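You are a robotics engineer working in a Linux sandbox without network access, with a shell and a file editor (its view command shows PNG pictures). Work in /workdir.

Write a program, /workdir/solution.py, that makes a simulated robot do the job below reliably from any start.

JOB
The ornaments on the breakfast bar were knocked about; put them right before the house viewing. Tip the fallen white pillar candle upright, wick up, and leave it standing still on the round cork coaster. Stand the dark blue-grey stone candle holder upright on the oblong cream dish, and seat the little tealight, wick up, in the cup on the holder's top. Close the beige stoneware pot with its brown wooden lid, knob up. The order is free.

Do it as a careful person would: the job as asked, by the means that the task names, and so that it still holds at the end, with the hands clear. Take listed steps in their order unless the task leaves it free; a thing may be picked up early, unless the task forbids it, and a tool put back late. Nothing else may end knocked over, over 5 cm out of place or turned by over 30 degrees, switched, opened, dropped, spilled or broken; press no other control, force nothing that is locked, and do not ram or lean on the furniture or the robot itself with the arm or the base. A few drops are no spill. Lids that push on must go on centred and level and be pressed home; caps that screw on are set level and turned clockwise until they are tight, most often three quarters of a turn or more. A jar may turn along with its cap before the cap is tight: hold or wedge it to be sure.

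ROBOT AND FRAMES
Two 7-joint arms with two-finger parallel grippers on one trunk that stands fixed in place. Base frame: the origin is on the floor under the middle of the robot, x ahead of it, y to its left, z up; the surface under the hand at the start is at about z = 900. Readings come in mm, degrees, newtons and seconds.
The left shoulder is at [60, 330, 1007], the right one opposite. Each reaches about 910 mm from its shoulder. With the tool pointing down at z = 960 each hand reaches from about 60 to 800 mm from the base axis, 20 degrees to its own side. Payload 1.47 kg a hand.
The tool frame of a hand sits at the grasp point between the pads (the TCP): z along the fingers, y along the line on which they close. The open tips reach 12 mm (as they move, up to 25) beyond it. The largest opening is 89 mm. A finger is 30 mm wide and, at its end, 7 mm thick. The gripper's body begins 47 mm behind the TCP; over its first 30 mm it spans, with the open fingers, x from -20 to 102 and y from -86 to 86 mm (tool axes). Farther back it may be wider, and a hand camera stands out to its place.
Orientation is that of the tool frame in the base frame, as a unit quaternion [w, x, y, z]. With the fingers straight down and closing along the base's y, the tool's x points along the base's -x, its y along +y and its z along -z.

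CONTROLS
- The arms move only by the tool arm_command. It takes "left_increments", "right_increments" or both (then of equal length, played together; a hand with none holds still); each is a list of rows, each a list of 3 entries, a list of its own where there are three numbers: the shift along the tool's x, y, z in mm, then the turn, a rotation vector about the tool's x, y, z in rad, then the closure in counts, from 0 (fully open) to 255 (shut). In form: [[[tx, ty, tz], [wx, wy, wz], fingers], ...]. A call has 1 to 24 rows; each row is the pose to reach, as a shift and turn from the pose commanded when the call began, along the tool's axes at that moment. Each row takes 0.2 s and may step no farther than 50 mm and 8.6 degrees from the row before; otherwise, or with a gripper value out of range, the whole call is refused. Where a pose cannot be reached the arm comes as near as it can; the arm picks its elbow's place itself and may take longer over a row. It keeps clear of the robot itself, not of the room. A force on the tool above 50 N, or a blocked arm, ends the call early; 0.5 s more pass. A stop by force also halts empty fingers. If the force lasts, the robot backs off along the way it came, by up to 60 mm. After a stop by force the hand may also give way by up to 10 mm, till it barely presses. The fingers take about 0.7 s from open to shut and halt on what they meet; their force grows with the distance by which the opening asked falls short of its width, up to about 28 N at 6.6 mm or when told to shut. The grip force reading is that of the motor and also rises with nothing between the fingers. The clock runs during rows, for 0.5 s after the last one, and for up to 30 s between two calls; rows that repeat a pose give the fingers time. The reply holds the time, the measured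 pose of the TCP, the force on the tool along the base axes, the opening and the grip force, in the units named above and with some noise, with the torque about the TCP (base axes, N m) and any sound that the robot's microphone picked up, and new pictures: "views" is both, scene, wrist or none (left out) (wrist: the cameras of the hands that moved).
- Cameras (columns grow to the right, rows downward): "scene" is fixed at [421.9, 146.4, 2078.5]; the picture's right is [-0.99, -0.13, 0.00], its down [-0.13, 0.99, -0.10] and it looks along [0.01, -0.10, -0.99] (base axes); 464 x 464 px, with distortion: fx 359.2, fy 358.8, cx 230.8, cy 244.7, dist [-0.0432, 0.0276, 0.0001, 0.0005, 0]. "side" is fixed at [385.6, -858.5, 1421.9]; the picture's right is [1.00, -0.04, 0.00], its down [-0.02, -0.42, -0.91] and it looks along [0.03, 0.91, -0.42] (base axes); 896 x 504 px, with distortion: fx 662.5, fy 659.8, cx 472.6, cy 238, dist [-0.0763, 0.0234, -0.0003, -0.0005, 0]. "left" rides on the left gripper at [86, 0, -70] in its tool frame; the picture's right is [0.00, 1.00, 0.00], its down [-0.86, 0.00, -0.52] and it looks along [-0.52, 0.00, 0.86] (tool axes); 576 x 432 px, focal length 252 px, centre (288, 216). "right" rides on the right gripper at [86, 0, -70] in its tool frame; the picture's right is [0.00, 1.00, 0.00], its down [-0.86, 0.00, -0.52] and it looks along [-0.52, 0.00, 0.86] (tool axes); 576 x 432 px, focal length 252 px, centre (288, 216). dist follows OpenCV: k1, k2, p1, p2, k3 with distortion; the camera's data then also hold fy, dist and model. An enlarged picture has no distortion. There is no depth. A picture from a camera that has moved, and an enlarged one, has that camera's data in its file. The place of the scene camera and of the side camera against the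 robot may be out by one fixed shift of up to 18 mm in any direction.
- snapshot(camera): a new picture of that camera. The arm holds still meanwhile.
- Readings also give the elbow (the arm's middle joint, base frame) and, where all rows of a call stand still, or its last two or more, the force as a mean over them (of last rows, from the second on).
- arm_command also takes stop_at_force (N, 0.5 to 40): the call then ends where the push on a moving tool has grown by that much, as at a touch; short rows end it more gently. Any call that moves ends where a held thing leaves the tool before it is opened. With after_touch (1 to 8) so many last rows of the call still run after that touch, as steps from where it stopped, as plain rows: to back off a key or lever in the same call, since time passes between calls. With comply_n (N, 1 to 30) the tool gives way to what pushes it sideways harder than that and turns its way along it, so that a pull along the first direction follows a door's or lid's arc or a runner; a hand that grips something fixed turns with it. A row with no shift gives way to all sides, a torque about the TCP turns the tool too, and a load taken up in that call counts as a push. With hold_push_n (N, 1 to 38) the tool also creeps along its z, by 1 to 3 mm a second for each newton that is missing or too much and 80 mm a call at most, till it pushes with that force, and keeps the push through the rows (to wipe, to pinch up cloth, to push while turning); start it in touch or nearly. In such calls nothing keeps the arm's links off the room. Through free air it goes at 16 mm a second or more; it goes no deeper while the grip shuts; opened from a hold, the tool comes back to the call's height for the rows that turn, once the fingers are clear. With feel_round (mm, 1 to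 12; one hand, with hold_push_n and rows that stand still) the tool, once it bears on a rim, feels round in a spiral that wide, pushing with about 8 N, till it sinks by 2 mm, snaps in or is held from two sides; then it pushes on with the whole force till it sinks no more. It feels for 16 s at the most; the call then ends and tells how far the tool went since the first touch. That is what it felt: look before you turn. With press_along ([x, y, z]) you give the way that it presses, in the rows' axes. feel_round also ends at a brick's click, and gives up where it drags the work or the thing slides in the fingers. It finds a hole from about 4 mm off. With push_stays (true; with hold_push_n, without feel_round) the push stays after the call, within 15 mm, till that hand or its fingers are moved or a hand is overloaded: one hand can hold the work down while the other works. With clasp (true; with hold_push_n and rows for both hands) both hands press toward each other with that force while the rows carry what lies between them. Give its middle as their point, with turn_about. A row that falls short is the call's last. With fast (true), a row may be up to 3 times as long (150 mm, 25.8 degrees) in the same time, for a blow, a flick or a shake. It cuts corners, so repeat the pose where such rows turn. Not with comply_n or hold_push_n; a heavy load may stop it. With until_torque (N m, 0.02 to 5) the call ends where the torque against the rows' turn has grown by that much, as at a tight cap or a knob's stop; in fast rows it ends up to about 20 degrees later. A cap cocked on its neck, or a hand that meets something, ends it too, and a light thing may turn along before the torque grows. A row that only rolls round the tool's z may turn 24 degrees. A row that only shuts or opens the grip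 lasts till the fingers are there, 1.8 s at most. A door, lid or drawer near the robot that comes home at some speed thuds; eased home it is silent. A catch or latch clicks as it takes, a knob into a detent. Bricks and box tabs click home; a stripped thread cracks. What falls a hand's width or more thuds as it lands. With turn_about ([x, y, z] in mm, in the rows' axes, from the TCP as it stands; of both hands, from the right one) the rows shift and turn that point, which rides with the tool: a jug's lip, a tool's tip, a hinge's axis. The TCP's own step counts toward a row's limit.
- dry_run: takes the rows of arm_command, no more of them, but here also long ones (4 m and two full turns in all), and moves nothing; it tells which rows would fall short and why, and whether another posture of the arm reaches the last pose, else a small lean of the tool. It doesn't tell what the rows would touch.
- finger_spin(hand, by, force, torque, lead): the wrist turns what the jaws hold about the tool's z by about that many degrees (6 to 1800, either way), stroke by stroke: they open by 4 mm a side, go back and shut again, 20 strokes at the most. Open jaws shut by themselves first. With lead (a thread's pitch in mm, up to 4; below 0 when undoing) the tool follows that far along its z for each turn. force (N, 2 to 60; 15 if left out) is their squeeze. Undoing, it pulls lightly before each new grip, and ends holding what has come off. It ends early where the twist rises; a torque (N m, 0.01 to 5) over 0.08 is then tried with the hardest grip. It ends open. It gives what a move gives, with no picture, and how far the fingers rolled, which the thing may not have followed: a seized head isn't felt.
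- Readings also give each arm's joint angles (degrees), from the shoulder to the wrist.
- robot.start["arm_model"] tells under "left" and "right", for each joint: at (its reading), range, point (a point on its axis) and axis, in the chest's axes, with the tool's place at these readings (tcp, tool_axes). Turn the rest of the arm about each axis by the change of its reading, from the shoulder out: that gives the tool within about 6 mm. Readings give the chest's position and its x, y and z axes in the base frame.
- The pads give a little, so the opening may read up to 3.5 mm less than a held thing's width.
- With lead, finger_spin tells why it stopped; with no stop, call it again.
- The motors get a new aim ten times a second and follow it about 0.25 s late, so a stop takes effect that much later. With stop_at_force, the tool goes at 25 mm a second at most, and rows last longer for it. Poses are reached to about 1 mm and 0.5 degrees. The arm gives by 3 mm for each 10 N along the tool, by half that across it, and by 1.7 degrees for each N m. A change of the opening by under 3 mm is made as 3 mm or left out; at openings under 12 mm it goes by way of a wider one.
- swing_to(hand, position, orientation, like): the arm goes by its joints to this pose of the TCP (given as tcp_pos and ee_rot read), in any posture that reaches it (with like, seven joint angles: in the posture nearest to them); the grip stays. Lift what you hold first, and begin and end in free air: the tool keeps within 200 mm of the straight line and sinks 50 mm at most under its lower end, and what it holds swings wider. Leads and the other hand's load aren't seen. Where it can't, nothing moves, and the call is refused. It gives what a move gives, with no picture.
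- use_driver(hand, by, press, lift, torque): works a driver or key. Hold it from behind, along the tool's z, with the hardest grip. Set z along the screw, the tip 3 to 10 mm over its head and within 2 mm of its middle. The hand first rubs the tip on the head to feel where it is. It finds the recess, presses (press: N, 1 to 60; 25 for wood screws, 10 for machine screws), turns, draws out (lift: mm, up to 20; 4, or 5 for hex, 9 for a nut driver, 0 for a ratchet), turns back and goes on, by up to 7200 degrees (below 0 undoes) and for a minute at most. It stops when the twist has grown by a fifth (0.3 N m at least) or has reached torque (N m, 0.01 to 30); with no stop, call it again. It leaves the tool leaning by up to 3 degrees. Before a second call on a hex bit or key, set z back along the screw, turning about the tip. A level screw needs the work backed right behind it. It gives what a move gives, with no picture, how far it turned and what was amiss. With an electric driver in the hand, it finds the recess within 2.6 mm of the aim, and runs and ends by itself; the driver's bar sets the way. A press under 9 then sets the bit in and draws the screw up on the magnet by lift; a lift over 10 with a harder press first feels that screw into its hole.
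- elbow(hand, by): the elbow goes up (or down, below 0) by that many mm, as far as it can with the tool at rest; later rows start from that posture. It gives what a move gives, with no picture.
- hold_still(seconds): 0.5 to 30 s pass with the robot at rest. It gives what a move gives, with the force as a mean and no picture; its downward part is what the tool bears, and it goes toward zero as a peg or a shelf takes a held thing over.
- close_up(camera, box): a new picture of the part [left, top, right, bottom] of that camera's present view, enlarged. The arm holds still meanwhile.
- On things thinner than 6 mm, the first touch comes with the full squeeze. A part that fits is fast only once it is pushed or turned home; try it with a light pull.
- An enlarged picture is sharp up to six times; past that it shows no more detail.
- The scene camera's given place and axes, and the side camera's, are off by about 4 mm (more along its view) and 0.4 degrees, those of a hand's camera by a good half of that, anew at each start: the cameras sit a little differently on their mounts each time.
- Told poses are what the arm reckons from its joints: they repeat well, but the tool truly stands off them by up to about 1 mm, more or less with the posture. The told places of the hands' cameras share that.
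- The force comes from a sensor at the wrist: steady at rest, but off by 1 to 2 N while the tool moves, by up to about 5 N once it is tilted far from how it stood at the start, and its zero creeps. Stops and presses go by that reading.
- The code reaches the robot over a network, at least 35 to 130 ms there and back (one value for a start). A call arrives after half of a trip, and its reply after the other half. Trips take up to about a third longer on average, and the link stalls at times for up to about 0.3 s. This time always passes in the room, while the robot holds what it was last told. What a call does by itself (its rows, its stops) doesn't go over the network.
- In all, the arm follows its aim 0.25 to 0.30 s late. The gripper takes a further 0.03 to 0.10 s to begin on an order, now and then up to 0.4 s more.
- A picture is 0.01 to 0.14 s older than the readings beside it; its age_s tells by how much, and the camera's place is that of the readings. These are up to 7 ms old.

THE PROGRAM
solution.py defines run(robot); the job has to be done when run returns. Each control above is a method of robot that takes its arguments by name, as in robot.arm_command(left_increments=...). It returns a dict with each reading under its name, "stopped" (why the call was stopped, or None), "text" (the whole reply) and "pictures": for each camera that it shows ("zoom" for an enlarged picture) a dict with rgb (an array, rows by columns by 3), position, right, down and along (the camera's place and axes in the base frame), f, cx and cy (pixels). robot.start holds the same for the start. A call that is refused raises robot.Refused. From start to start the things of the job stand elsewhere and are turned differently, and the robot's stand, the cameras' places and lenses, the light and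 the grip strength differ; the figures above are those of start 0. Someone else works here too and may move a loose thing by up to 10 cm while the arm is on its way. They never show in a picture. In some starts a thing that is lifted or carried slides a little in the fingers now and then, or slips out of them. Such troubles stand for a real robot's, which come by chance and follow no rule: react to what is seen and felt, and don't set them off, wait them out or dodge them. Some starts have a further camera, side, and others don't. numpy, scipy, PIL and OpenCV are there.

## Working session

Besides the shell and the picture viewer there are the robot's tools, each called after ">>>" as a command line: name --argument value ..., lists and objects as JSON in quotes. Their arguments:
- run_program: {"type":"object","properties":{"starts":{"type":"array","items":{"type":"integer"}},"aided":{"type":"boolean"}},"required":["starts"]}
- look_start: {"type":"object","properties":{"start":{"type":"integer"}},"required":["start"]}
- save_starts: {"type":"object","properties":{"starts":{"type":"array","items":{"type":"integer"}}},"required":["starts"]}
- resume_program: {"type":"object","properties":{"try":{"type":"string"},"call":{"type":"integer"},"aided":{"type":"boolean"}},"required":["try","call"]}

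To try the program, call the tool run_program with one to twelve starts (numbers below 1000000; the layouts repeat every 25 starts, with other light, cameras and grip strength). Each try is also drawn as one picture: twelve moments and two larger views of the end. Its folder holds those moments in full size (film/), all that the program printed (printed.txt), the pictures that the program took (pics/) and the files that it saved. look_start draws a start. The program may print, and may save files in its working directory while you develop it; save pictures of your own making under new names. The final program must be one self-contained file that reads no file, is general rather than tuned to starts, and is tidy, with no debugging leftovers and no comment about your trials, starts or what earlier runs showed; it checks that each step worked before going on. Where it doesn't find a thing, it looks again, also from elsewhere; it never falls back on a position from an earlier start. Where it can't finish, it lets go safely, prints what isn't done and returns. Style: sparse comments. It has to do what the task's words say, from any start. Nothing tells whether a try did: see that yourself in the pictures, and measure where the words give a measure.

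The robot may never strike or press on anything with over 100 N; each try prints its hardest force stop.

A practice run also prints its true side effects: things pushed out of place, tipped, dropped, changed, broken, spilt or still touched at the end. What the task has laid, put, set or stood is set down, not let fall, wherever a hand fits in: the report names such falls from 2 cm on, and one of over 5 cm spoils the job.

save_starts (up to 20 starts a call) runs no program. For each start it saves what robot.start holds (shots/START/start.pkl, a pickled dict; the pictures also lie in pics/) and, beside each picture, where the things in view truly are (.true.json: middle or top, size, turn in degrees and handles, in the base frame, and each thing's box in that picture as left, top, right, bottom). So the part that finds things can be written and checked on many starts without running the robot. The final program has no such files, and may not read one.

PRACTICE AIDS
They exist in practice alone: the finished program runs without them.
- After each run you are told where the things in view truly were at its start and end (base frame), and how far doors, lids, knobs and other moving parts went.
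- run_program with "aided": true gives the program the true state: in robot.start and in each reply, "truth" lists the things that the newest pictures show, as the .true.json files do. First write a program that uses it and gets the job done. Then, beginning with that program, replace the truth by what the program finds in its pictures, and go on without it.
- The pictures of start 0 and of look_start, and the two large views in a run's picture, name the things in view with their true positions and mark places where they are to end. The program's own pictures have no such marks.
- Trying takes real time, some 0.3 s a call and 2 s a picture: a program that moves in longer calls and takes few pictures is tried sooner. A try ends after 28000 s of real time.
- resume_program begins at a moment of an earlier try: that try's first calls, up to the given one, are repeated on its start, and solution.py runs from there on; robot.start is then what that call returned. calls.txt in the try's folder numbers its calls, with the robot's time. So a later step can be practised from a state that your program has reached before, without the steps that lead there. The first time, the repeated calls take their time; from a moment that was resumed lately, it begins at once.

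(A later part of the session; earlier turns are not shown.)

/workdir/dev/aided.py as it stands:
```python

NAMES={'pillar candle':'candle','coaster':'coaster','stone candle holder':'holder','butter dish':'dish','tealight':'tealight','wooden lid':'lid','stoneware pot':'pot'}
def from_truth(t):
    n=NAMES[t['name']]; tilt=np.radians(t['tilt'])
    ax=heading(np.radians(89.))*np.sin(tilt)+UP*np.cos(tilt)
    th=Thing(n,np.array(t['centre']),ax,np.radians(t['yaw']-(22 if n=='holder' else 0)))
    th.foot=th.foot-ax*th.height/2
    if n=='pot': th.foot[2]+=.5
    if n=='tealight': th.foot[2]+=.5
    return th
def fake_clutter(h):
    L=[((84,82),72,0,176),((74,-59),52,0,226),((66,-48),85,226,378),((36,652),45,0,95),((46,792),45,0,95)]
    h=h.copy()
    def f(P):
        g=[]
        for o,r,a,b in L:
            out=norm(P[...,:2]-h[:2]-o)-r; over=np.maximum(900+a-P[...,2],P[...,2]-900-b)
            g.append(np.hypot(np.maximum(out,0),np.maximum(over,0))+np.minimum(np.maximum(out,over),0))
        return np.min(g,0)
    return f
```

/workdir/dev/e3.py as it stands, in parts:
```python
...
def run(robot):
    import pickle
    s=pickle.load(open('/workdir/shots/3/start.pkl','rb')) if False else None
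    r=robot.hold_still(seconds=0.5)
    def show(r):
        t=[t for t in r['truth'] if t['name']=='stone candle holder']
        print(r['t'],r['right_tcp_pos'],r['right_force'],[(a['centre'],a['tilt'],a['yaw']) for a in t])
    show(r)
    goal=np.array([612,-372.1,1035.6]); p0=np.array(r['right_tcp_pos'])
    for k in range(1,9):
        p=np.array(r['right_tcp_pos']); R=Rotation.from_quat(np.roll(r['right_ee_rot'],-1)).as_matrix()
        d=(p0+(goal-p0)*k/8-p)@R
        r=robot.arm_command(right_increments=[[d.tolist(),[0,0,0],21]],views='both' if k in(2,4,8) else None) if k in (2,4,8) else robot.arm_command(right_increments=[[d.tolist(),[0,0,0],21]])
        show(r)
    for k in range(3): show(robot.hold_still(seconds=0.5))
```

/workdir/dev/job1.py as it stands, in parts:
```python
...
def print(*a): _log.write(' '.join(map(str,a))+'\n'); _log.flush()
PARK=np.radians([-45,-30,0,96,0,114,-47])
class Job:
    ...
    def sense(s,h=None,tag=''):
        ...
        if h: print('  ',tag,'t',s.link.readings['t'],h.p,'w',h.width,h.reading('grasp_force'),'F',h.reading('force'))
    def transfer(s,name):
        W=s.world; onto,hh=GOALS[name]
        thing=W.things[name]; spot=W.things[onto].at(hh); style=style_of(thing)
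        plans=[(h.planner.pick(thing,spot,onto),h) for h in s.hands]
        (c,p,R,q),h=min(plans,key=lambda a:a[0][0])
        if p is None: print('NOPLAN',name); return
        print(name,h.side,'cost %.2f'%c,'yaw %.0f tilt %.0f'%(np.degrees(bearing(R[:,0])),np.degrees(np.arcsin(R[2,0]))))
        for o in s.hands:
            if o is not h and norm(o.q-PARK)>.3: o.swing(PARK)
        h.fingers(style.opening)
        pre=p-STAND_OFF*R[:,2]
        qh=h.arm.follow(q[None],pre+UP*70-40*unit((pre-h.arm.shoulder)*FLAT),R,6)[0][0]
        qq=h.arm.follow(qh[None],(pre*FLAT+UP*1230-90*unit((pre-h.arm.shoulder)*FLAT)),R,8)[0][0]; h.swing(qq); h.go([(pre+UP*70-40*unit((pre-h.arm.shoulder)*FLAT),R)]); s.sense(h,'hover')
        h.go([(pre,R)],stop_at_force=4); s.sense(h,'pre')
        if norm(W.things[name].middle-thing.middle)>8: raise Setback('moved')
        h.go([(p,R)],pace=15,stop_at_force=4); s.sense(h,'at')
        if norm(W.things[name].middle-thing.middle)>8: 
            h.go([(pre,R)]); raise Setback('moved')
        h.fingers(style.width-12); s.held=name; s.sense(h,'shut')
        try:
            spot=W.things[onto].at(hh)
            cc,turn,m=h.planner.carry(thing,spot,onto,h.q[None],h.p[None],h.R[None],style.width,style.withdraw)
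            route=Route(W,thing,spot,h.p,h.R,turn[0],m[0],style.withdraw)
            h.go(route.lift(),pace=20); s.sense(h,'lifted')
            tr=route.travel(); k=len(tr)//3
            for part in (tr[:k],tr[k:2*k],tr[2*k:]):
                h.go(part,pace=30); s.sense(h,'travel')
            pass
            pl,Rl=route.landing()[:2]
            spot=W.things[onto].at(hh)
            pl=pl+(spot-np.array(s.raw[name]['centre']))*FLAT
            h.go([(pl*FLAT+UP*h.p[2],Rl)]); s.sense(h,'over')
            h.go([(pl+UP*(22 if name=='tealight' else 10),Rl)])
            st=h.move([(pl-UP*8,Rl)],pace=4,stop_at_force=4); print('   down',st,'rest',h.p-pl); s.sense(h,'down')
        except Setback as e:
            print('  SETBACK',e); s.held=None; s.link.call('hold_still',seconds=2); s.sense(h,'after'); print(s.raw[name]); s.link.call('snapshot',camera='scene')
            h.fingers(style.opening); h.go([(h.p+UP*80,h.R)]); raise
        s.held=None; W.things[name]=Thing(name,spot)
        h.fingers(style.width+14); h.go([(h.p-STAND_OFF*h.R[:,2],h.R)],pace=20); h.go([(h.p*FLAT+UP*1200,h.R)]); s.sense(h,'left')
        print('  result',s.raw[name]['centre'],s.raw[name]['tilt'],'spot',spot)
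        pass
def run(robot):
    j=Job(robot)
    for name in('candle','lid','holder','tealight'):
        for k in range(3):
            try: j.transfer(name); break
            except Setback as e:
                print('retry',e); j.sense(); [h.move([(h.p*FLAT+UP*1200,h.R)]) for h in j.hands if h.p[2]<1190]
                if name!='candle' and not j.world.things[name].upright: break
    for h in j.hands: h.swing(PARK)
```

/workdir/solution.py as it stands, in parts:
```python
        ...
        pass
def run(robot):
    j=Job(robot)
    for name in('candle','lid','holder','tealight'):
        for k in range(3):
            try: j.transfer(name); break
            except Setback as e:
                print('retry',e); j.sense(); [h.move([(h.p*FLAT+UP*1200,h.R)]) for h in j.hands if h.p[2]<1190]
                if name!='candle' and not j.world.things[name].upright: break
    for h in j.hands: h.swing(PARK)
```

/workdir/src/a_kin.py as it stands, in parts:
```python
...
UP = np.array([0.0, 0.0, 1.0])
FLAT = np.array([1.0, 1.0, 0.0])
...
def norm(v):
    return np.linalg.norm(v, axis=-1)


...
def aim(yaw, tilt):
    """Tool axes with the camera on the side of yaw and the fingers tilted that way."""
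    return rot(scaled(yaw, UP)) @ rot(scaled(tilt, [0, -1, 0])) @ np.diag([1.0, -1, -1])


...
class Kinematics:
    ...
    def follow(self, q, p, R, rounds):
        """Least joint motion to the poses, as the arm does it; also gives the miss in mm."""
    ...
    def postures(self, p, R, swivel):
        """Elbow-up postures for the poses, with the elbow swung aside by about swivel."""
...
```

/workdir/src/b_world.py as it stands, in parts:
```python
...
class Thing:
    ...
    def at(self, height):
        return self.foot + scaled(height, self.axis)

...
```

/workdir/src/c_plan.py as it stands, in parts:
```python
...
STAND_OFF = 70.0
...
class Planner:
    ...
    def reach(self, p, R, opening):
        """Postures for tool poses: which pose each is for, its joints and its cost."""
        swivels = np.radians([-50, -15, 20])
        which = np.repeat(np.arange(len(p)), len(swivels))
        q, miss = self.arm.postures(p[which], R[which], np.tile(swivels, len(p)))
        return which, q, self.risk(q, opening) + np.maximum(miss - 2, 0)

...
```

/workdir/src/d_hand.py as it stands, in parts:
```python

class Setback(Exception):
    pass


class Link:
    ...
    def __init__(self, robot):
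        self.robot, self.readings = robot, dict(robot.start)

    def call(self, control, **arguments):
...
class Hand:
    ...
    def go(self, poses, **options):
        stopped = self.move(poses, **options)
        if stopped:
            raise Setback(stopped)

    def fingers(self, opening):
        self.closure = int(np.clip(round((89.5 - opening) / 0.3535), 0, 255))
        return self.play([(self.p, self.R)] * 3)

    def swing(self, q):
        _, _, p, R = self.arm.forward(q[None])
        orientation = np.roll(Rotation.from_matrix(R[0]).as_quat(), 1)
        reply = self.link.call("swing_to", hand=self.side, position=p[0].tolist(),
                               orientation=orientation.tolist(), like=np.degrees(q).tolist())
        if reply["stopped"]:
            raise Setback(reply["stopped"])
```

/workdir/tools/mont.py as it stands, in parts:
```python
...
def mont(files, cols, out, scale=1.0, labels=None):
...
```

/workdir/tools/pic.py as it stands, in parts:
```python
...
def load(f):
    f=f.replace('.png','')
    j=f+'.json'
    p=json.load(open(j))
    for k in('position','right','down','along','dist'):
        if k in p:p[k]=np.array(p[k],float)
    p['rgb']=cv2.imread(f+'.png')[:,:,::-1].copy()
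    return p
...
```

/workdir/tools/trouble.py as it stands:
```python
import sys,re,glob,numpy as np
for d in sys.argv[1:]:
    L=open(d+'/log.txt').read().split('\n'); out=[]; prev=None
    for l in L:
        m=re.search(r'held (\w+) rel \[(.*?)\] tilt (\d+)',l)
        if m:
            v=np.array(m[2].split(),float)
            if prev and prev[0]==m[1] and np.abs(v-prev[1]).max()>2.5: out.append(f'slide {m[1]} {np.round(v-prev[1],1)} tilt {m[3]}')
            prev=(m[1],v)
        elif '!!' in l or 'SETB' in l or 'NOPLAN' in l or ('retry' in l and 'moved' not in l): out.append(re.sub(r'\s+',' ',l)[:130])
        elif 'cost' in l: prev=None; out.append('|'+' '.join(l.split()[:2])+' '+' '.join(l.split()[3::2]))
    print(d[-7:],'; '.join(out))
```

View /workdir/dev/m1.png

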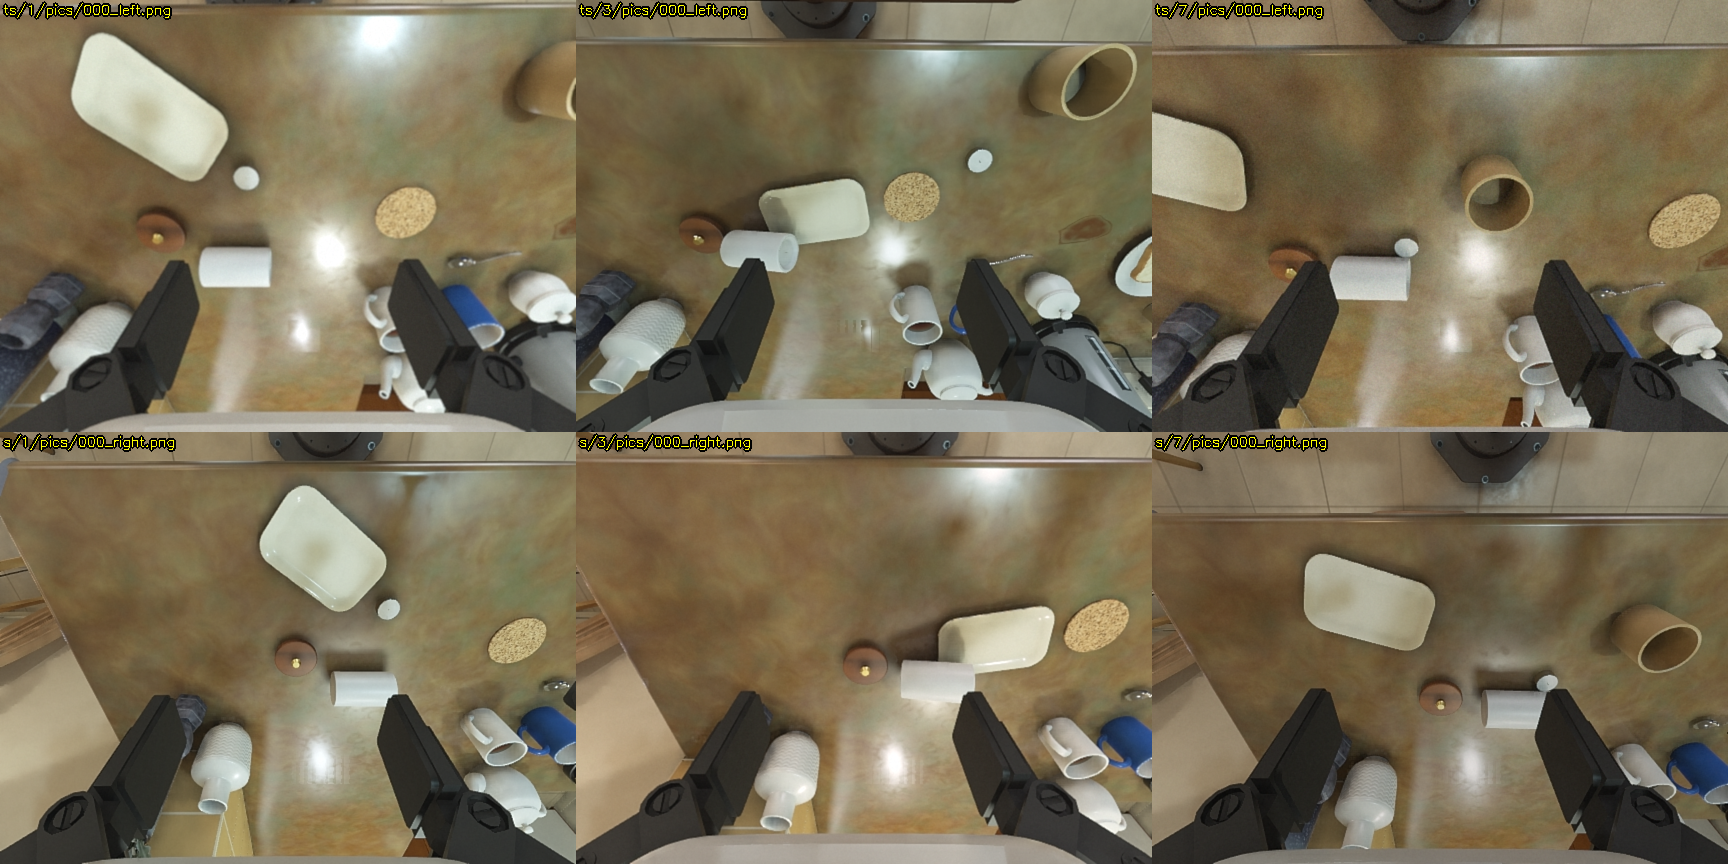

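```bash
cd /workdir && python3 - <<'EOF'
s=open('dev/job1.py').read()
s=s.replace("PARK=np.radians([-45,-30,0,96,0,114,-47])","import pickle\nDATA=[]")
s=s.replace("    def transfer(s,name):","""    def pic(s,h,tag,zoom=None):
        r=s.link.call('snapshot',camera=h.side) if zoom is None else s.link.call('close_up',camera=h.side,box=zoom)
        P=dict(r['pictures'][h.side if zoom is None else 'zoom']); P['png']=cv2.imencode('.png',P.pop('rgb'))[1]
        for t in r.get('truth',[]):
            if t['name'] in NAMES: s.raw[NAMES[t['name']]]=t
        DATA.append(dict(tag=tag,side=h.side,p=h.p,R=h.R,q=h.q,width=h.width,held=s.held,pic=P,truth=dict(s.raw),other=[o.q for o in s.hands if o is not h][0]))
        pickle.dump(DATA,open('data.pkl','wb'))
    def post(s,h,y):
        p=np.array([[410.,y,1280]]); q,miss=h.arm.postures(p,aim(np.array([np.pi]),np.array([0.])),np.zeros(1))
        q=q[0]
        if q[6]>0: q[6]-=2*np.pi
        h.swing(q)
    def survey(s,tag):
        L,R=s.hands
        L_,R_=(120,-400),(450,-110)
        s.post(R,-400); s.post(L,130); s.sense(); s.pic(L,tag); s.pic(R,tag)
        s.post(L,430); s.post(R,-130); s.sense(); s.pic(L,tag); s.pic(R,tag); s.post(R,-400)
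    def transfer(s,name):""")
s=s.replace("if o is not h and norm(o.q-PARK)>.3: o.swing(PARK)","if o is not h and o.p[2]<1270: s.post(o,430 if o.side=='left' else -400)")
s=s.replace("s.sense(h,'hover')","s.sense(h,'hover'); s.pic(h,name+' hover')")
s=s.replace("s.sense(h,'pre')","s.sense(h,'pre'); s.pic(h,name+' pre')")
s=s.replace("s.sense(h,'at')","s.sense(h,'at'); s.pic(h,name+' at')")
s=s.replace("s.sense(h,'lifted')","s.sense(h,'lifted'); s.pic(h,name+' lifted')")
s=s.replace("for part in (tr[:k],tr[k:2*k],tr[2*k:]):\n                h.go(part,pace=30); s.sense(h,'travel')","for part in (tr[:-3],tr[-3:]):\n                h.go(part,pace=30); s.sense(h,'travel'); s.pic(h,name+' travel')")
s=s.replace("s.sense(h,'down')","s.sense(h,'down'); s.pic(h,name+' down')")
s=s.replace("h.go([(h.p-STAND_OFF*h.R[:,2],h.R)],pace=20);","h.go([(h.p-STAND_OFF*h.R[:,2],h.R)],pace=20); s.sense(h,'released'); s.pic(h,name+' released');")
s=s.replace("    j=Job(robot)\n","    j=Job(robot); j.survey('survey')\n")
s=s.replace("    for h in j.hands: h.swing(PARK)\n","    j.survey('final')\n")
open('dev/job2.py','w').write(s)
EOF
cat src/a_kin.py src/b_world.py src/c_plan.py src/d_hand.py dev/aided.py dev/job2.py > solution.py; python3 - <<'EOF'
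import pickle,numpy as np
exec(open('/workdir/src/a_kin.py').read())
s=pickle.load(open('/workdir/shots/0/start.pkl','rb'))
for side,ys in(('left',(130,430)),('right',(-400,-130))):
    k=Kinematics(s['arm_model'][side],s['chest position']); print(np.degrees(k.low),np.degrees(k.high))
    for y in ys:
        q,m=k.postures(np.array([[410.,y,1280]]),aim(np.array([np.pi]),np.array([0.])),np.zeros(1)); print(side,y,np.degrees(q).round(),m)
EOF
```

```text
[-175. -116. -175.   -3. -175.  -95. -175.] [175. 118. 175. 181. 175. 178. 175.]
left 130 [[  30.    2.   -0.   61.    0.  118. -150.]] [4.8870053e-13]
left 430 [[-16.  -7.   0.  70.   0. 117. 164.]] [2.39348179e-13]
[-175. -116. -175.   -3. -175.  -95. -175.] [175. 118. 175. 181. 175. 178. 175.]
right -400 [[-11.  -8.   0.  72.   0. 117. 169.]] [1.9462563e-13]
right -130 [[  30.    2.   -0.   61.   -0.  118. -150.]] [2.35629665e-13]
```

>>> run_program --starts '[0,3,10,11]' --aided true

```text
start 0: the program ran to its end; ended at 168 s after 161 calls; force stops 0; side effects: none; picture: runs/010_start0/film.png
truly, at the start (base frame, mm): pillar candle middle [556.0, 55.0, 934.0], turned -2.0 degrees; coaster middle [458.0, 213.0, 903.0], turned 170.0 degrees; stone candle holder middle [684.0, -322.0, 962.0], turned -68.0 degrees; butter dish middle [307.0, -149.0, 908.0], turned 74.0 degrees; tealight middle [346.0, 290.0, 908.0], turned -75.0 degrees; candle holder cup top [684.0, -322.0, 1007.0], turned -90.0 degrees; wooden lid middle [550.0, -85.0, 916.0], turned -89.0 degrees; stoneware pot middle [441.0, 467.0, 937.0], turned -152.0 degrees
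truly, at the end (base frame, mm): pillar candle middle [455.0, 131.0, 937.0], turned 21.0 degrees; coaster middle [458.0, 214.0, 903.0], turned 170.0 degrees; stone candle holder middle [310.0, -150.0, 968.0], turned -75.0 degrees; butter dish middle [307.0, -149.0, 908.0], turned 74.0 degrees; tealight middle [310.0, -150.0, 1022.0], turned -78.0 degrees; candle holder cup top [310.0, -150.0, 1013.0], turned -97.0 degrees; wooden lid middle [440.0, 467.0, 986.0], turned -89.0 degrees; stoneware pot middle [441.0, 467.0, 937.0], turned -152.0 degrees; leaf bunch middle [750.0, -370.0, 1092.0], turned -90.0 degrees; teaspoon middle [615.0, 510.0, 907.0], turned -82.0 degrees; tall vase middle [758.0, -381.0, 1013.0], turned -90.0 degrees
truly, parts that move: kettle switch turns from 0 (shut) to 14 (open) degrees: 0 at the start, 0 to 0 on the way, 0 at the end; bar cupboard right door turns from 0 (shut) to 92 (open) degrees: 0 at the start, 0 to 0 on the way, 0 at the end

start 3: the program ran to its end; ended at 178 s after 162 calls; force stops 0; side effects: none; picture: runs/010_start3/film.png
truly, at the start (base frame, mm): pillar candle middle [556.0, -10.0, 948.0], turned -49.0 degrees; coaster middle [471.0, 261.0, 903.0], turned -7.0 degrees; stone candle holder middle [684.0, -372.0, 962.0], turned -68.0 degrees; butter dish middle [500.0, 88.0, 908.0], turned 100.0 degrees; tealight middle [397.0, 362.0, 908.0], turned -39.0 degrees; candle holder cup top [684.0, -372.0, 1007.0], turned -90.0 degrees; wooden lid middle [550.0, -135.0, 916.0], turned -89.0 degrees; stoneware pot middle [283.0, 449.0, 937.0], turned 28.0 degrees
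truly, at the end (base frame, mm): pillar candle middle [471.0, 264.0, 965.0], turned -82.0 degrees; coaster middle [471.0, 261.0, 903.0], turned -7.0 degrees; stone candle holder middle [499.0, 88.0, 968.0], turned -68.0 degrees; butter dish middle [500.0, 88.0, 908.0], turned 100.0 degrees; tealight middle [499.0, 87.0, 1022.0], turned -43.0 degrees; candle holder cup top [499.0, 88.0, 1013.0], turned -90.0 degrees; wooden lid middle [283.0, 448.0, 989.0], turned -90.0 degrees; stoneware pot middle [283.0, 449.0, 937.0], turned 28.0 degrees; leaf bunch middle [750.0, -420.0, 1092.0], turned -90.0 degrees; teaspoon middle [615.0, 460.0, 907.0], turned -82.0 degrees; sugar bowl lid middle [680.0, 570.0, 976.0], turned -90.0 degrees; tall vase middle [758.0, -431.0, 1013.0], turned -90.0 degrees

start 10: the program ran to its end; ended at 208 s after 194 calls; force stops 0; side effects: none; picture: runs/010_start10/film.png
truly, at the start (base frame, mm): pillar candle middle [556.0, 5.0, 934.0], turned -2.0 degrees; coaster middle [517.0, 287.0, 903.0], turned 173.0 degrees; stone candle holder middle [684.0, -372.0, 962.0], turned -68.0 degrees; butter dish middle [378.0, -73.0, 908.0], turned 90.0 degrees; tealight middle [761.0, 77.0, 908.0], turned 25.0 degrees; candle holder cup top [684.0, -372.0, 1007.0], turned -90.0 degrees; wooden lid middle [550.0, -135.0, 916.0], turned -89.0 degrees; stoneware pot middle [404.0, 369.0, 937.0], turned 179.0 degrees
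truly, at the end (base frame, mm): pillar candle middle [518.0, 289.0, 965.0], turned -82.0 degrees; coaster middle [517.0, 286.0, 903.0], turned 173.0 degrees; stone candle holder middle [378.0, -73.0, 968.0], turned -72.0 degrees; butter dish middle [378.0, -73.0, 908.0], turned 90.0 degrees; tealight middle [378.0, -72.0, 1022.0], turned 24.0 degrees; candle holder cup top [378.0, -73.0, 1013.0], turned -94.0 degrees; wooden lid middle [404.0, 369.0, 986.0], turned -89.0 degrees; stoneware pot middle [404.0, 369.0, 937.0], turned 179.0 degrees; leaf bunch middle [750.0, -420.0, 1092.0], turned -90.0 degrees; teaspoon middle [615.0, 460.0, 907.0], turned -82.0 degrees; sugar bowl lid middle [680.0, 570.0, 976.0], turned -90.0 degrees; tall vase middle [758.0, -431.0, 1013.0], turned -90.0 degrees

start 11: the program ran to its end; ended at 181 s after 175 calls; force stops 0; side effects: none; picture: runs/010_start11/film.png
truly, at the start (base frame, mm): pillar candle middle [635.0, 55.0, 934.0], turned 3.0 degrees; coaster middle [553.0, 447.0, 903.0], turned -179.0 degrees; stone candle holder middle [734.0, -322.0, 962.0], turned -68.0 degrees; butter dish middle [465.0, 88.0, 908.0], turned 168.0 degrees; tealight middle [681.0, 108.0, 908.0], turned 179.0 degrees; candle holder cup top [734.0, -322.0, 1007.0], turned -90.0 degrees; wooden lid middle [600.0, -85.0, 916.0], turned -89.0 degrees; stoneware pot middle [381.0, 360.0, 937.0], turned 116.0 degrees
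truly, at the end (base frame, mm): pillar candle middle [555.0, 471.0, 965.0], turned -29.0 degrees; coaster middle [554.0, 459.0, 903.0], turned -180.0 degrees; stone candle holder middle [468.0, 87.0, 968.0], turned -74.0 degrees; butter dish middle [465.0, 88.0, 908.0], turned 168.0 degrees; tealight middle [468.0, 86.0, 1022.0], turned 180.0 degrees; candle holder cup top [468.0, 87.0, 1013.0], turned -96.0 degrees; wooden lid middle [383.0, 361.0, 990.0], turned -89.0 degrees; stoneware pot middle [381.0, 360.0, 937.0], turned 116.0 degrees; leaf bunch middle [800.0, -370.0, 1092.0], turned -90.0 degrees
truly, parts that move: kettle switch turns from 0 (shut) to 14 (open) degrees: 0 at the start, 0 to 0 on the way, 0 at the end
```

```bash
cd /workdir && python3 tools/trouble.py runs/010_start{0,3,10,11}; head -18 runs/010_start0/log.txt | cut -c1-130;  grep -n "held candle" runs/010_start11/log.txt; cat > tools/data.py <<'EOF'
import pickle,cv2,numpy as np
def data(run):
    D=pickle.load(open(f'/workdir/runs/{run}/data.pkl','rb'))
    for d in D:
        P=d['pic']; P['rgb']=cv2.imdecode(P.pop('png'),1)
        for k in('position','right','down','along'): P[k]=np.array(P[k],float)
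    return D
EOF
python3 - <<'EOF'
import sys; sys.path.insert(0,'tools')
from data import *; from mont import mont
D=data('010_start10')
print([(i,d['tag']) for i,d in enumerate(D)])
S=[d for d in D if d['tag'] in('survey','final')]
mont([d['pic']['rgb'][:,:,::-1] for d in S[:4]+S[-2:]],3,'dev/m1.png',1.0,[d['tag']+' '+d['side'] for d in S[:4]+S[-2:]])
EOF
```

```text
_start0 |candle left 0.45 -91 32; slide candle [-18.7  -0.1  23.6] tilt 58;  !! released candle moved [458. 213. 965.5] -> [455. 131. 937.] tilt 94; |lid left 0.72 -44 0; |holder right 1.41 0 65; slide holder [-2.6  0.6  3.2] tilt 4;  !! released holder moved [ 307. -149. 968.] -> [ 310. -150. 968.] tilt 0; |tealight left 0.39 -105 0; slide tealight [-0.3 -0.8  4.6] tilt 0
_start3 |candle left 0.46 89 -17; slide candle [ 0.4 -0.7  2.8] tilt 72;  !! released candle moved [471. 261. 965.5] -> [471. 264. 965.] tilt 0; |lid left 1.41 -59 9;  !! released lid moved [283. 449. 986.] -> [283. 448. 989.] tilt 4; |holder right 1.32 0 65; |tealight left 0.30 21 0
start10 |candle left 0.32 -91 32; |lid left 1.39 -44 9; |holder right 1.32 0 65; retry stopped in row 4 (right hand): the force on the tool changed by as much as was asked; the commanded pose now lies on the row;  !! holder moved [ 684. -372. 962.] -> [ 634. -408. 962.] tilt 0; |holder right 0.28 -49 55; |tealight left 1.72 -20 16;  SETBACK stopped in row 12 (left hand): the held thing left the tool; the commanded pose is now the measured one;  !! after tealight moved [761. 77. 908.5] -> [529. -19. 908.5] tilt 0; retry stopped in row 12 (left hand): the held thing left the tool; the commanded pose is now the measured one; |tealight right 0.28 100 0
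start11 |candle left 0.42 -91 32;  !! shut tealight moved [681. 108. 908.5] -> [685. 107. 908.5] tilt 0; slide candle [-2.7  0.5  3.3] tilt 80;  !! released candle moved [553. 447. 965.5] -> [555. 471. 965.] tilt 0;  !! released coaster moved [553. 447. 903.] -> [554. 459. 903.] tilt 0; |lid left 1.39 -44 9;  !! released lid moved [381. 360. 986.] -> [383. 361. 990.] tilt 6; |holder right 1.32 0 65;  !! released holder moved [465. 88. 968.] -> [468. 87. 968.] tilt 0; |tealight left 0.51 2 0;  !! at tealight moved [685. 107. 908.5] -> [653. 157. 908.5] tilt 0; |tealight left 0.30 -14 0
candle left cost 0.45 yaw -91 tilt 32
   hover t 17.4 [ 519.8  136.5 1068.7] w 88.8 0.1 F [0.2 0.2 0.1]
   pre t 21.6 [557.  120.5 999.9] w 88.8 0.1 F [ 0.2  0.3 -0.2]
   at t 25.5 [557.1  84.5 939.9] w 88.8 0.0 F [ 0.2  0.  -0.3]
     held candle rel [21.8  0.5 21.4] tilt 90 z 934.0
   shut t 27.1 [557.   84.8 940.4] w 64.8 23.4 F [0.3 0.9 1.3]
     held candle rel [ 3.1  0.4 45. ] tilt 58 z 984.0
   lifted t 29.3 [ 557.7   84.5 1020.5] w 64.4 22.9 F [ 0.3  0.3 -4.1]
     held candle rel [ 2.9  0.5 44.8] tilt 3 z 1000.0
   travel t 32.2 [ 494.9  164.8 1042.2] w 64.4 23.2 F [ 0.   0.3 -4. ]
     held candle rel [ 4.2  0.6 43.9] tilt 32 z 1018.0
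   travel t 34.4 [ 458.9  207.1 1045. ] w 64.4 23.1 F [-0.2  0.5 -3.5]
     held candle rel [ 3.6  0.4 44.3] tilt 32 z 1018.0
   over t 35.9 [ 457.4  176.5 1044.8] w 64.4 23.2 F [-0.3 -0.1 -3.9]
   down stopped in row 4 (left hand): the force on the tool changed by as much as was asked; the commanded pose now lies on the ro
     held candle rel [ 4.   1.2 45. ] tilt 32 z 974.0
   down t 38.7 [ 457.2  178.1 1001.4] w 64.4 22.8 F [-0.3 -0.3 -3.3]
  !! released candle moved [458.  213.  965.5] -> [455. 131. 937.] tilt 94
5:     held candle rel [15.3 -1.4 17.1] tilt 90 z 934.0
8:     held candle rel [12.6 -0.9 20.4] tilt 80 z 1000.0
10:     held candle rel [12.8  0.  21.8] tilt 14 z 982.0
12:     held candle rel [14.5 -0.1 23.4] tilt 10 z 982.0
14:     held candle rel [14.7  0.2 23.8] tilt 10 z 982.0
17:     held candle rel [14.9 -0.5 23.8] tilt 10 z 970.0
[(0, 'survey'), (1, 'survey'), (2, 'survey'), (3, 'survey'), (4, 'candle hover'), (5, 'candle pre'), (6, 'candle at'), (7, 'candle lifted'), (8, 'candle travel'), (9, 'candle travel'), (10, 'candle down'), (11, 'candle released'), (12, 'lid hover'), (13, 'lid pre'), (14, 'lid at'), (15, 'lid lifted'), (16, 'lid travel'), (17, 'lid travel'), (18, 'lid down'), (19, 'lid released'), (20, 'holder hover'), (21, 'holder hover'), (22, 'holder pre'), (23, 'holder at'), (24, 'holder lifted'), (25, 'holder travel'), (26, 'holder travel'), (27, 'holder down'), (28, 'holder released'), (29, 'tealight hover'), (30, 'tealight pre'), (31, 'tealight at'), (32, 'tealight lifted'), (33, 'tealight hover'), (34, 'tealight pre'), (35, 'tealight at'), (36, 'tealight lifted'), (37, 'tealight travel'), (38, 'tealight travel'), (39, 'tealight down'), (40, 'tealight released'), (41, 'final'), (42, 'final'), (43, 'final'), (44, 'final')]
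```

View /workdir/dev/m1.png

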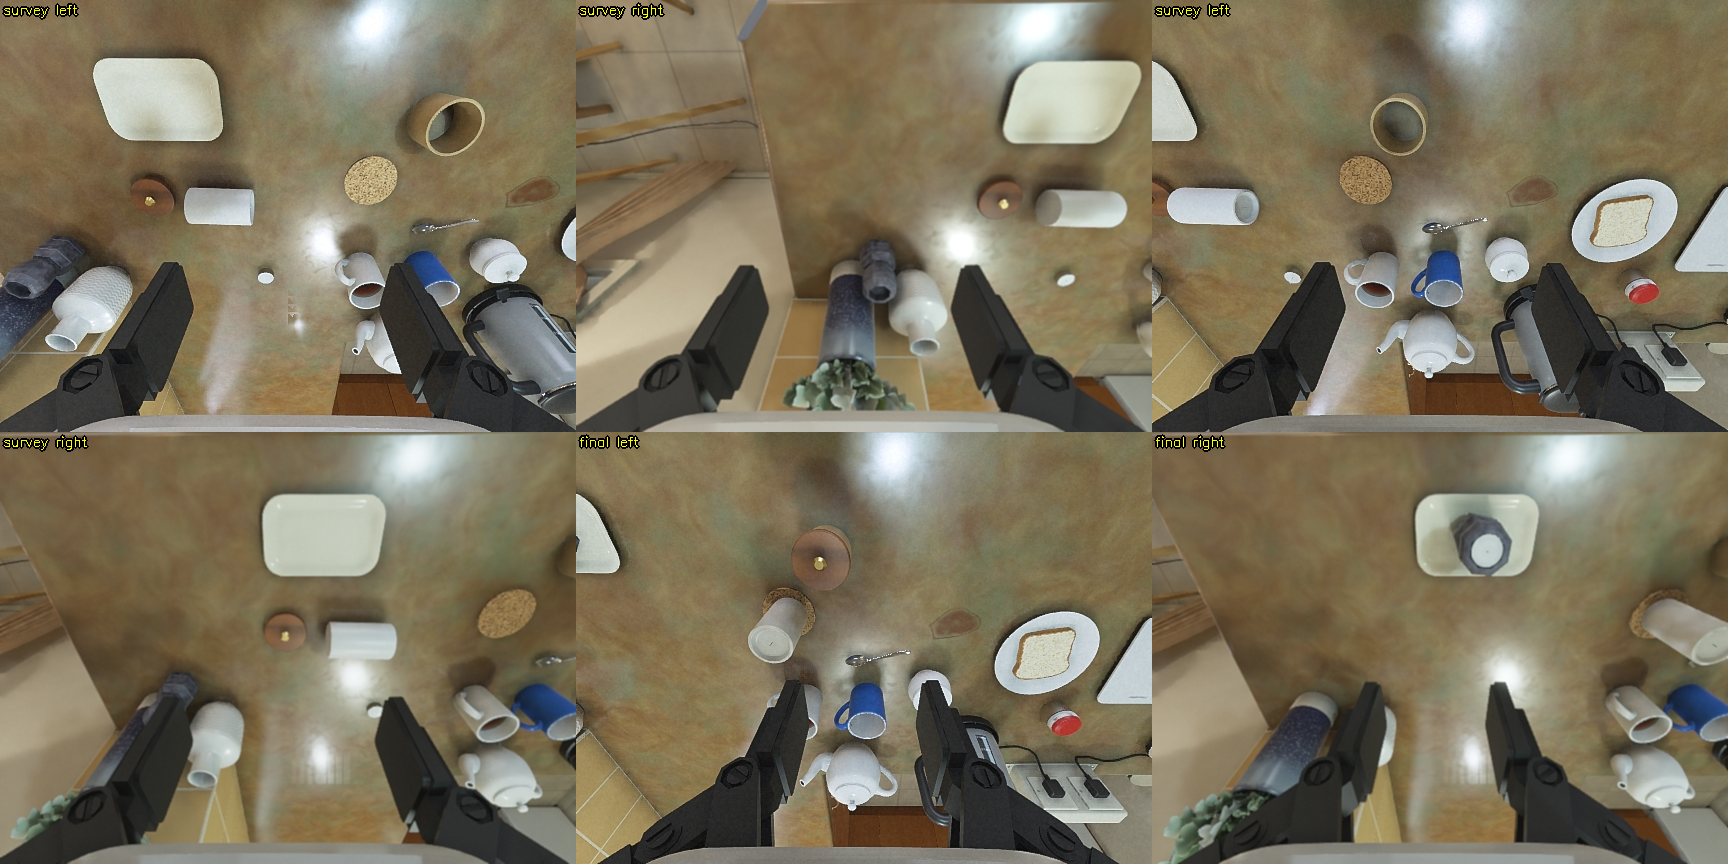

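```bash
cd /workdir && python3 - <<'EOF'
import sys; sys.path.insert(0,'tools')
from data import *; from mont import mont
D=data('010_start10')
S=[D[i] for i in (5,6,7,9, 13,14,17,18, 22,23,26,28, 35,37,38,39)]
mont([d['pic']['rgb'][:,:,::-1] for d in S],4,'dev/m1.png',0.8,[d['tag']+' '+d['side'] for d in S])
EOF
```

```text
(no output)
```

View /workdir/dev/m1.png

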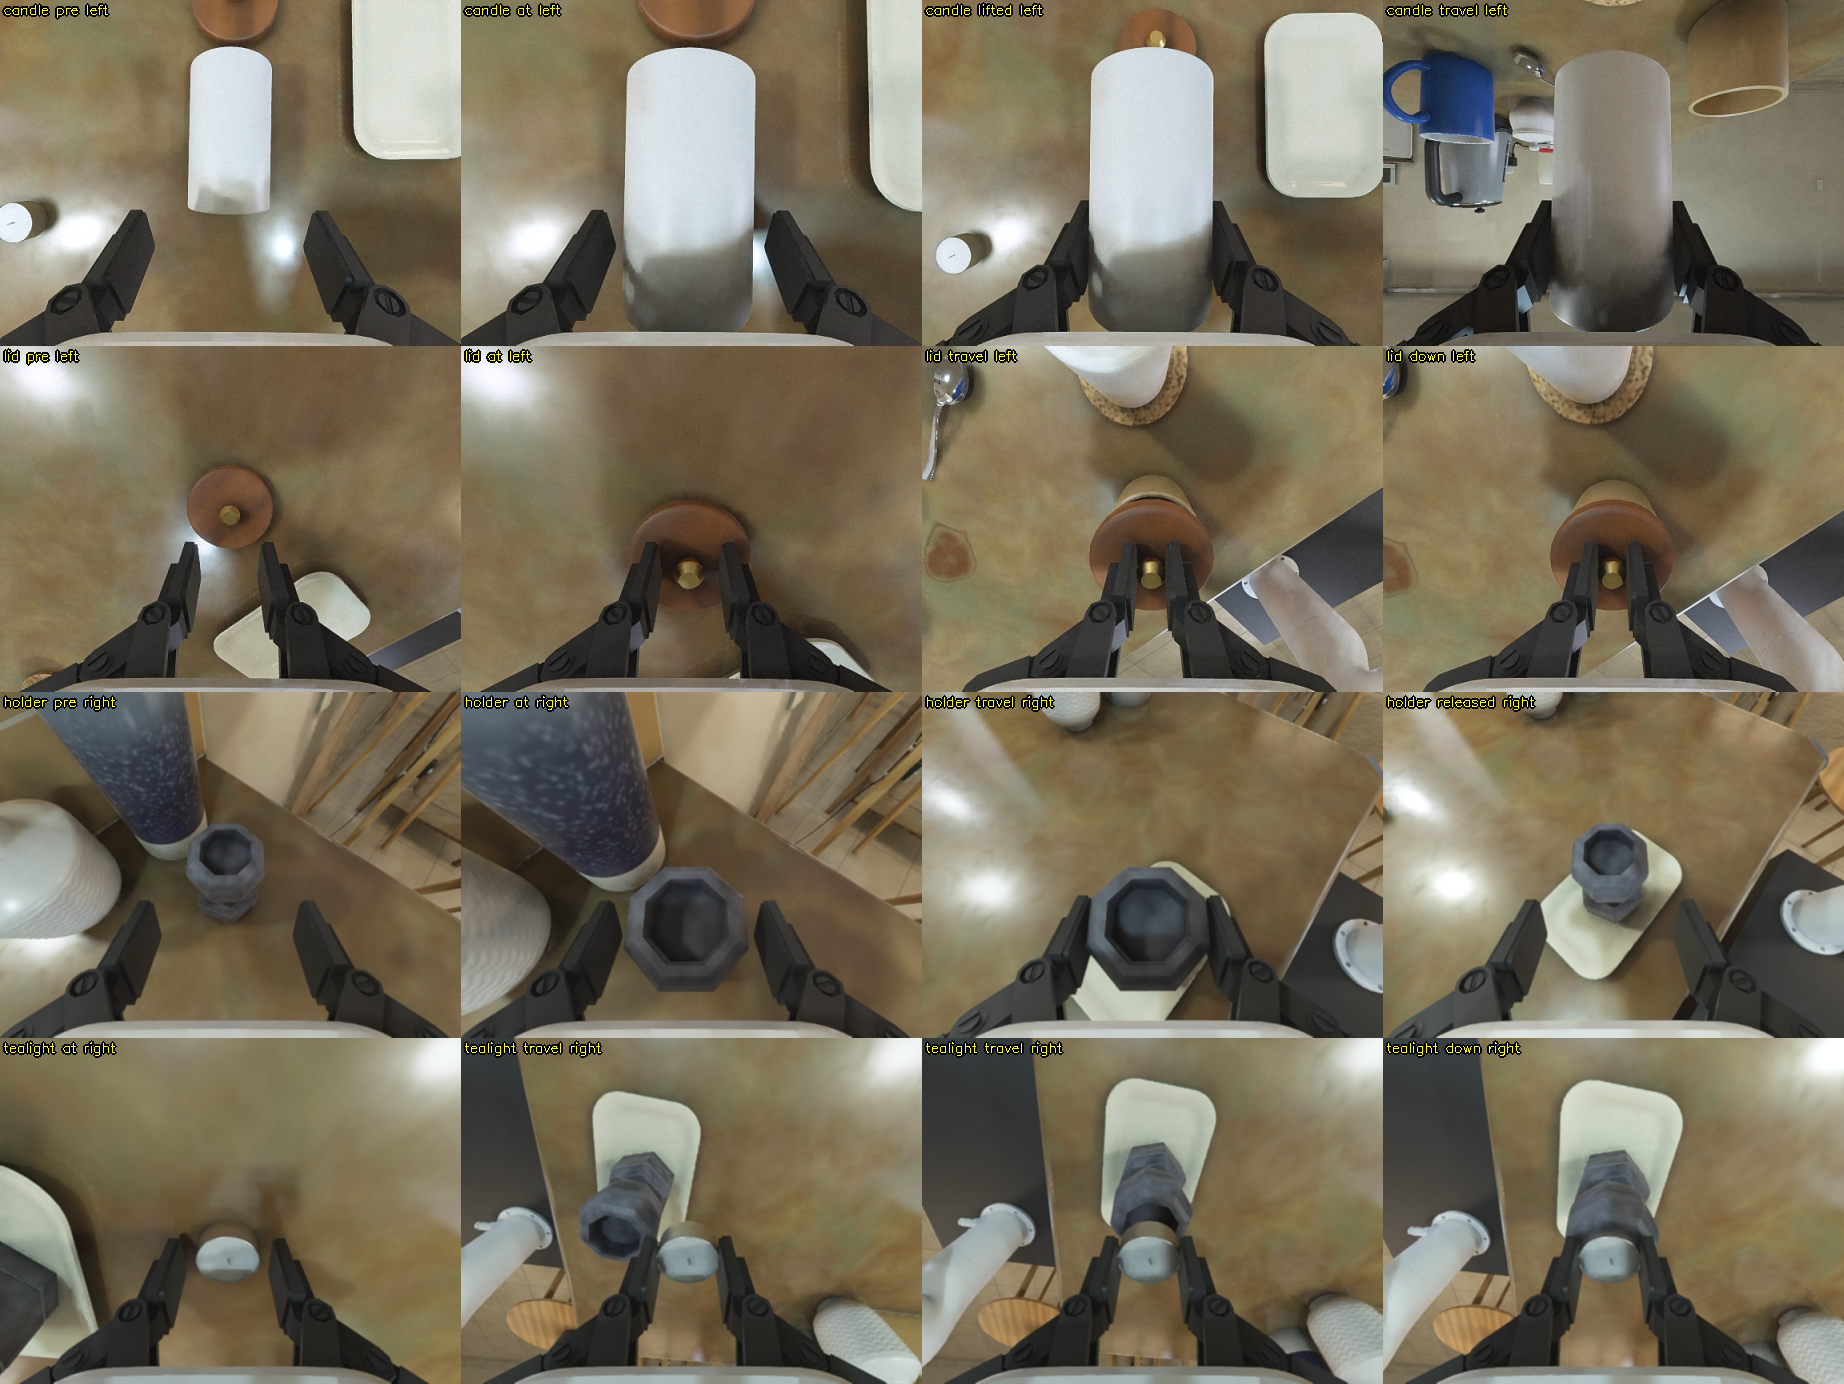

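```bash
cd /workdir && grep -n "" runs/010_start3/calls.txt | sed -n 95,125p | cut -d: -f2 | tr '\n' ';'; grep -A12 "^holder" runs/010_start3/log.txt | cut -c1-110 | tail -5; grep released runs/010_start3/log.txt | cut -c1-100; cat runs/004_start0/calls.txt | wc -l; ls runs/00[345]_start0/pics | tr '\n' ' ' | sed 's/[0-9a-z_]*.json//g'
```

```text
95 107.6 s dry_run;96 109.9 s arm_command;97 110.0 s dry_run;98 110.0 s snapshot;99 113.7 s arm_command;100 113.8 s dry_run;101 113.8 s snapshot;102 115.7 s arm_command;103 115.8 s dry_run;104 115.8 s snapshot;105 117.1 s arm_command;106 117.1 s dry_run;107 118.4 s arm_command;108 120.1 s arm_command;109 120.2 s dry_run;110 120.2 s snapshot;111 121.7 s arm_command;112 123.5 s arm_command;113 123.6 s dry_run;114 123.7 s snapshot;115 125.7 s arm_command;116 125.8 s dry_run;117 131.3 s swing_to;118 132.8 s arm_command;119 137.5 s swing_to;120 139.5 s arm_command;121 139.6 s dry_run;122 139.7 s snapshot;123 143.8 s arm_command;124 143.8 s dry_run;125 143.9 s snapshot;     held holder rel [-35.9   0.1  27. ] tilt 0 z 998.0
   travel t 113.7 [ 511.5  -17.7 1041.9] w 67.2 27.7 F [ 0.1  0.7 -5.8]
     held holder rel [-35.8  -0.   27.8] tilt 0 z 999.0
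   travel t 115.7 [ 491.9   88.  1043.2] w 67.2 28.1 F [ 0.1  0.7 -5.6]
     held holder rel [-36.1  -0.3  27.7] tilt 0 z 999.0
  !! released candle moved [471.  261.  965.5] -> [471. 264. 965.] tilt 0
   released t 46.5 [ 469.3  193.  1036.6] w 81.3 0.1 F [ 0.   0.  -0.1]
  !! released lid moved [283. 449. 986.] -> [283. 448. 989.] tilt 4
   released t 84.5 [ 279.4  453.7 1088.5] w 32.0 0.0 F [ 0.2  0.3 -0.2]
   released t 123.5 [ 426.    88.5 1042.1] w 78.7 0.1 F [0.  0.8 0.2]
   released t 164.1 [ 499.5   89.2 1125. ] w 51.5 0.1 F [ 0.1  0.2 -0.4]
20
runs/003_start0/pics:  000_left.png  000_right.png  000_scene.png  000_side.png  001_zoom.png  002_zoom.png  003_zoom.png  004_zoom.png  005_zoom.png  006_zoom.png  007_zoom.png  008_zoom.png  009_zoom.png  010_zoom.png  011_zoom.png  runs/004_start0/pics:  000_left.png  000_right.png  000_scene.png  000_side.png  001_zoom.png  003_zoom.png  006_zoom.png  010_right.png  011_zoom.png  015_right.png  016_zoom.png  017_side.png  020_left.png  021_zoom.png  023_right.png  024_zoom.png  runs/005_start0/pics:  000_left.png  000_right.png  000_scene.png  000_side.png  012_zoom.png  014_zoom.png  019_side.png  030_side.png  035_scene.png  036_left.png  037_right.png 
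```

```bash
cd /workdir && python3 - <<'EOF'
s=open('dev/job2.py').read()
s=s[:s.index('def run(robot)')]
s+='''
def look(j,h,target,az,tilt,dist,tag,half=70):
    R=aim(np.radians(az),np.radians(tilt)); along=R@np.array([-.517,0,.856])
    cam=np.array(target)-dist*along; p=cam-R@np.array([86,0,-70.7])
    which,q,c=h.planner.reach(p[None],R[None],88)
    k=c.argmin()
    if c[k]>4: print('skip',tag,az,tilt,c); return
    up=h.arm.follow(q[k][None],p*FLAT+UP*max(p[2],1230),R,8)[0][0]
    if h.p[2]<1220: h.go([(h.p*FLAT+UP*1230,h.R)])
    h.swing(up); h.go([(p,R)]); j.sense()
    j.pic(h,tag); j.pic(h,tag+' zoom',[288-half,216-half,288+half,216+half])
def run(robot):
    j=Job(robot); L,R=j.hands; j.world.clutter=lambda P: np.full(P.shape[:-1],500.)
    L.closure=R.closure=0; R.fingers(89); L.fingers(89)
    t=j.world.things; H=t['holder']
    j.post(L,430)
    for az,tilt in((180,-45),(-135,-45),(-90,-45),(-157.5,-45),(-112.5,-30),(0,31),(45,60)):
        look(j,R,H.at(62),az,tilt,270,'holder',75)
    j.post(R,-400)
    for n,d,half in(('candle',260,75),('tealight',200,35),('lid',250,60)):
        for az,tilt in((180,-30),(-90,-35),(0,31),(90,10)):
            look(j,L,t[n].at(10 if n=='lid' else t[n].height/2),az,tilt,d,n,half)
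'''
open('dev/job3.py','w').write(s)
EOF
cat src/a_kin.py src/b_world.py src/c_plan.py src/d_hand.py dev/aided.py dev/job3.py > solution.py
python3 - <<'EOF'
s=open('/workdir/solution.py').read()
s=s.replace("self.robot, self.readings = robot, dict(robot.start)","self.robot, self.readings = robot, dict(robot.start)\n        if 'arm_model' not in self.readings: self.readings['arm_model']=ARM")
import pickle
st=pickle.load(open('/workdir/shots/3/start.pkl','rb'))
s=s.replace("class Setback","ARM="+repr(st['arm_model'])+"\nclass Setback")
open('/workdir/solution.py','w').write(s)
EOF
```

```text
(no output)
```

>>> resume_program --try "010_start3" --call 115 --aided true

```text
start 3: the program ran to its end; ended at 270 s after 112 calls; force stops 0; side effects: none; picture: runs/011_start3/film.png
truly, at the start (base frame, mm): pillar candle middle [556.0, -10.0, 948.0], turned -49.0 degrees; coaster middle [471.0, 261.0, 903.0], turned -7.0 degrees; stone candle holder middle [684.0, -372.0, 962.0], turned -68.0 degrees; butter dish middle [500.0, 88.0, 908.0], turned 100.0 degrees; tealight middle [397.0, 362.0, 908.0], turned -39.0 degrees; candle holder cup top [684.0, -372.0, 1007.0], turned -90.0 degrees; wooden lid middle [550.0, -135.0, 916.0], turned -89.0 degrees; stoneware pot middle [283.0, 449.0, 937.0], turned 28.0 degrees
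truly, at the end (base frame, mm): pillar candle middle [471.0, 264.0, 965.0], turned -82.0 degrees; coaster middle [471.0, 261.0, 903.0], turned -7.0 degrees; stone candle holder middle [499.0, 88.0, 968.0], turned -68.0 degrees; butter dish middle [500.0, 88.0, 908.0], turned 100.0 degrees; tealight middle [397.0, 362.0, 908.0], turned -39.0 degrees; candle holder cup top [499.0, 88.0, 1013.0], turned -90.0 degrees; wooden lid middle [283.0, 448.0, 989.0], turned -90.0 degrees; stoneware pot middle [283.0, 449.0, 937.0], turned 28.0 degrees; leaf bunch middle [750.0, -420.0, 1092.0], turned -90.0 degrees; teaspoon middle [615.0, 460.0, 907.0], turned -82.0 degrees; sugar bowl lid middle [680.0, 570.0, 976.0], turned -90.0 degrees; tall vase middle [758.0, -431.0, 1013.0], turned -90.0 degrees
```

```bash
cd /workdir && cat runs/011_start3/log.txt | head; python3 - <<'EOF'
import sys; sys.path.insert(0,'tools')
from data import *; from mont import mont
D=data('011_start3')
S=[d for d in D if 'zoom' in d['tag']]
print([(i,d['tag'],d['pic']['rgb'].shape) for i,d in enumerate(D) if 'zoom' in d['tag']], S[0]['pic']['f'],S[0]['pic']['cx'])
g=lambda a:(255*(a/255.)**.75).astype('uint8')
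mont([cv2.resize(g(d['pic']['rgb'][:,:,::-1]),(380,380),interpolation=cv2.INTER_AREA) for d in S],5,'dev/m1.png',1,[d['tag']+' '+d['side'] for d in S])
EOF
```

```text
skip tealight -90 -35 [77.5 77.5 77.5]
[(1, 'holder zoom', (432, 576, 3)), (3, 'holder zoom', (432, 576, 3)), (5, 'holder zoom', (432, 576, 3)), (7, 'holder zoom', (432, 576, 3)), (9, 'holder zoom', (432, 576, 3)), (11, 'holder zoom', (432, 576, 3)), (13, 'holder zoom', (432, 576, 3)), (15, 'candle zoom', (432, 576, 3)), (17, 'candle zoom', (432, 576, 3)), (19, 'candle zoom', (432, 576, 3)), (21, 'candle zoom', (432, 576, 3)), (23, 'tealight zoom', (432, 576, 3)), (25, 'tealight zoom', (432, 576, 3)), (27, 'tealight zoom', (432, 576, 3)), (29, 'lid zoom', (432, 576, 3)), (31, 'lid zoom', (432, 576, 3)), (33, 'lid zoom', (432, 576, 3)), (35, 'lid zoom', (432, 576, 3))] 725.9 288.0
```

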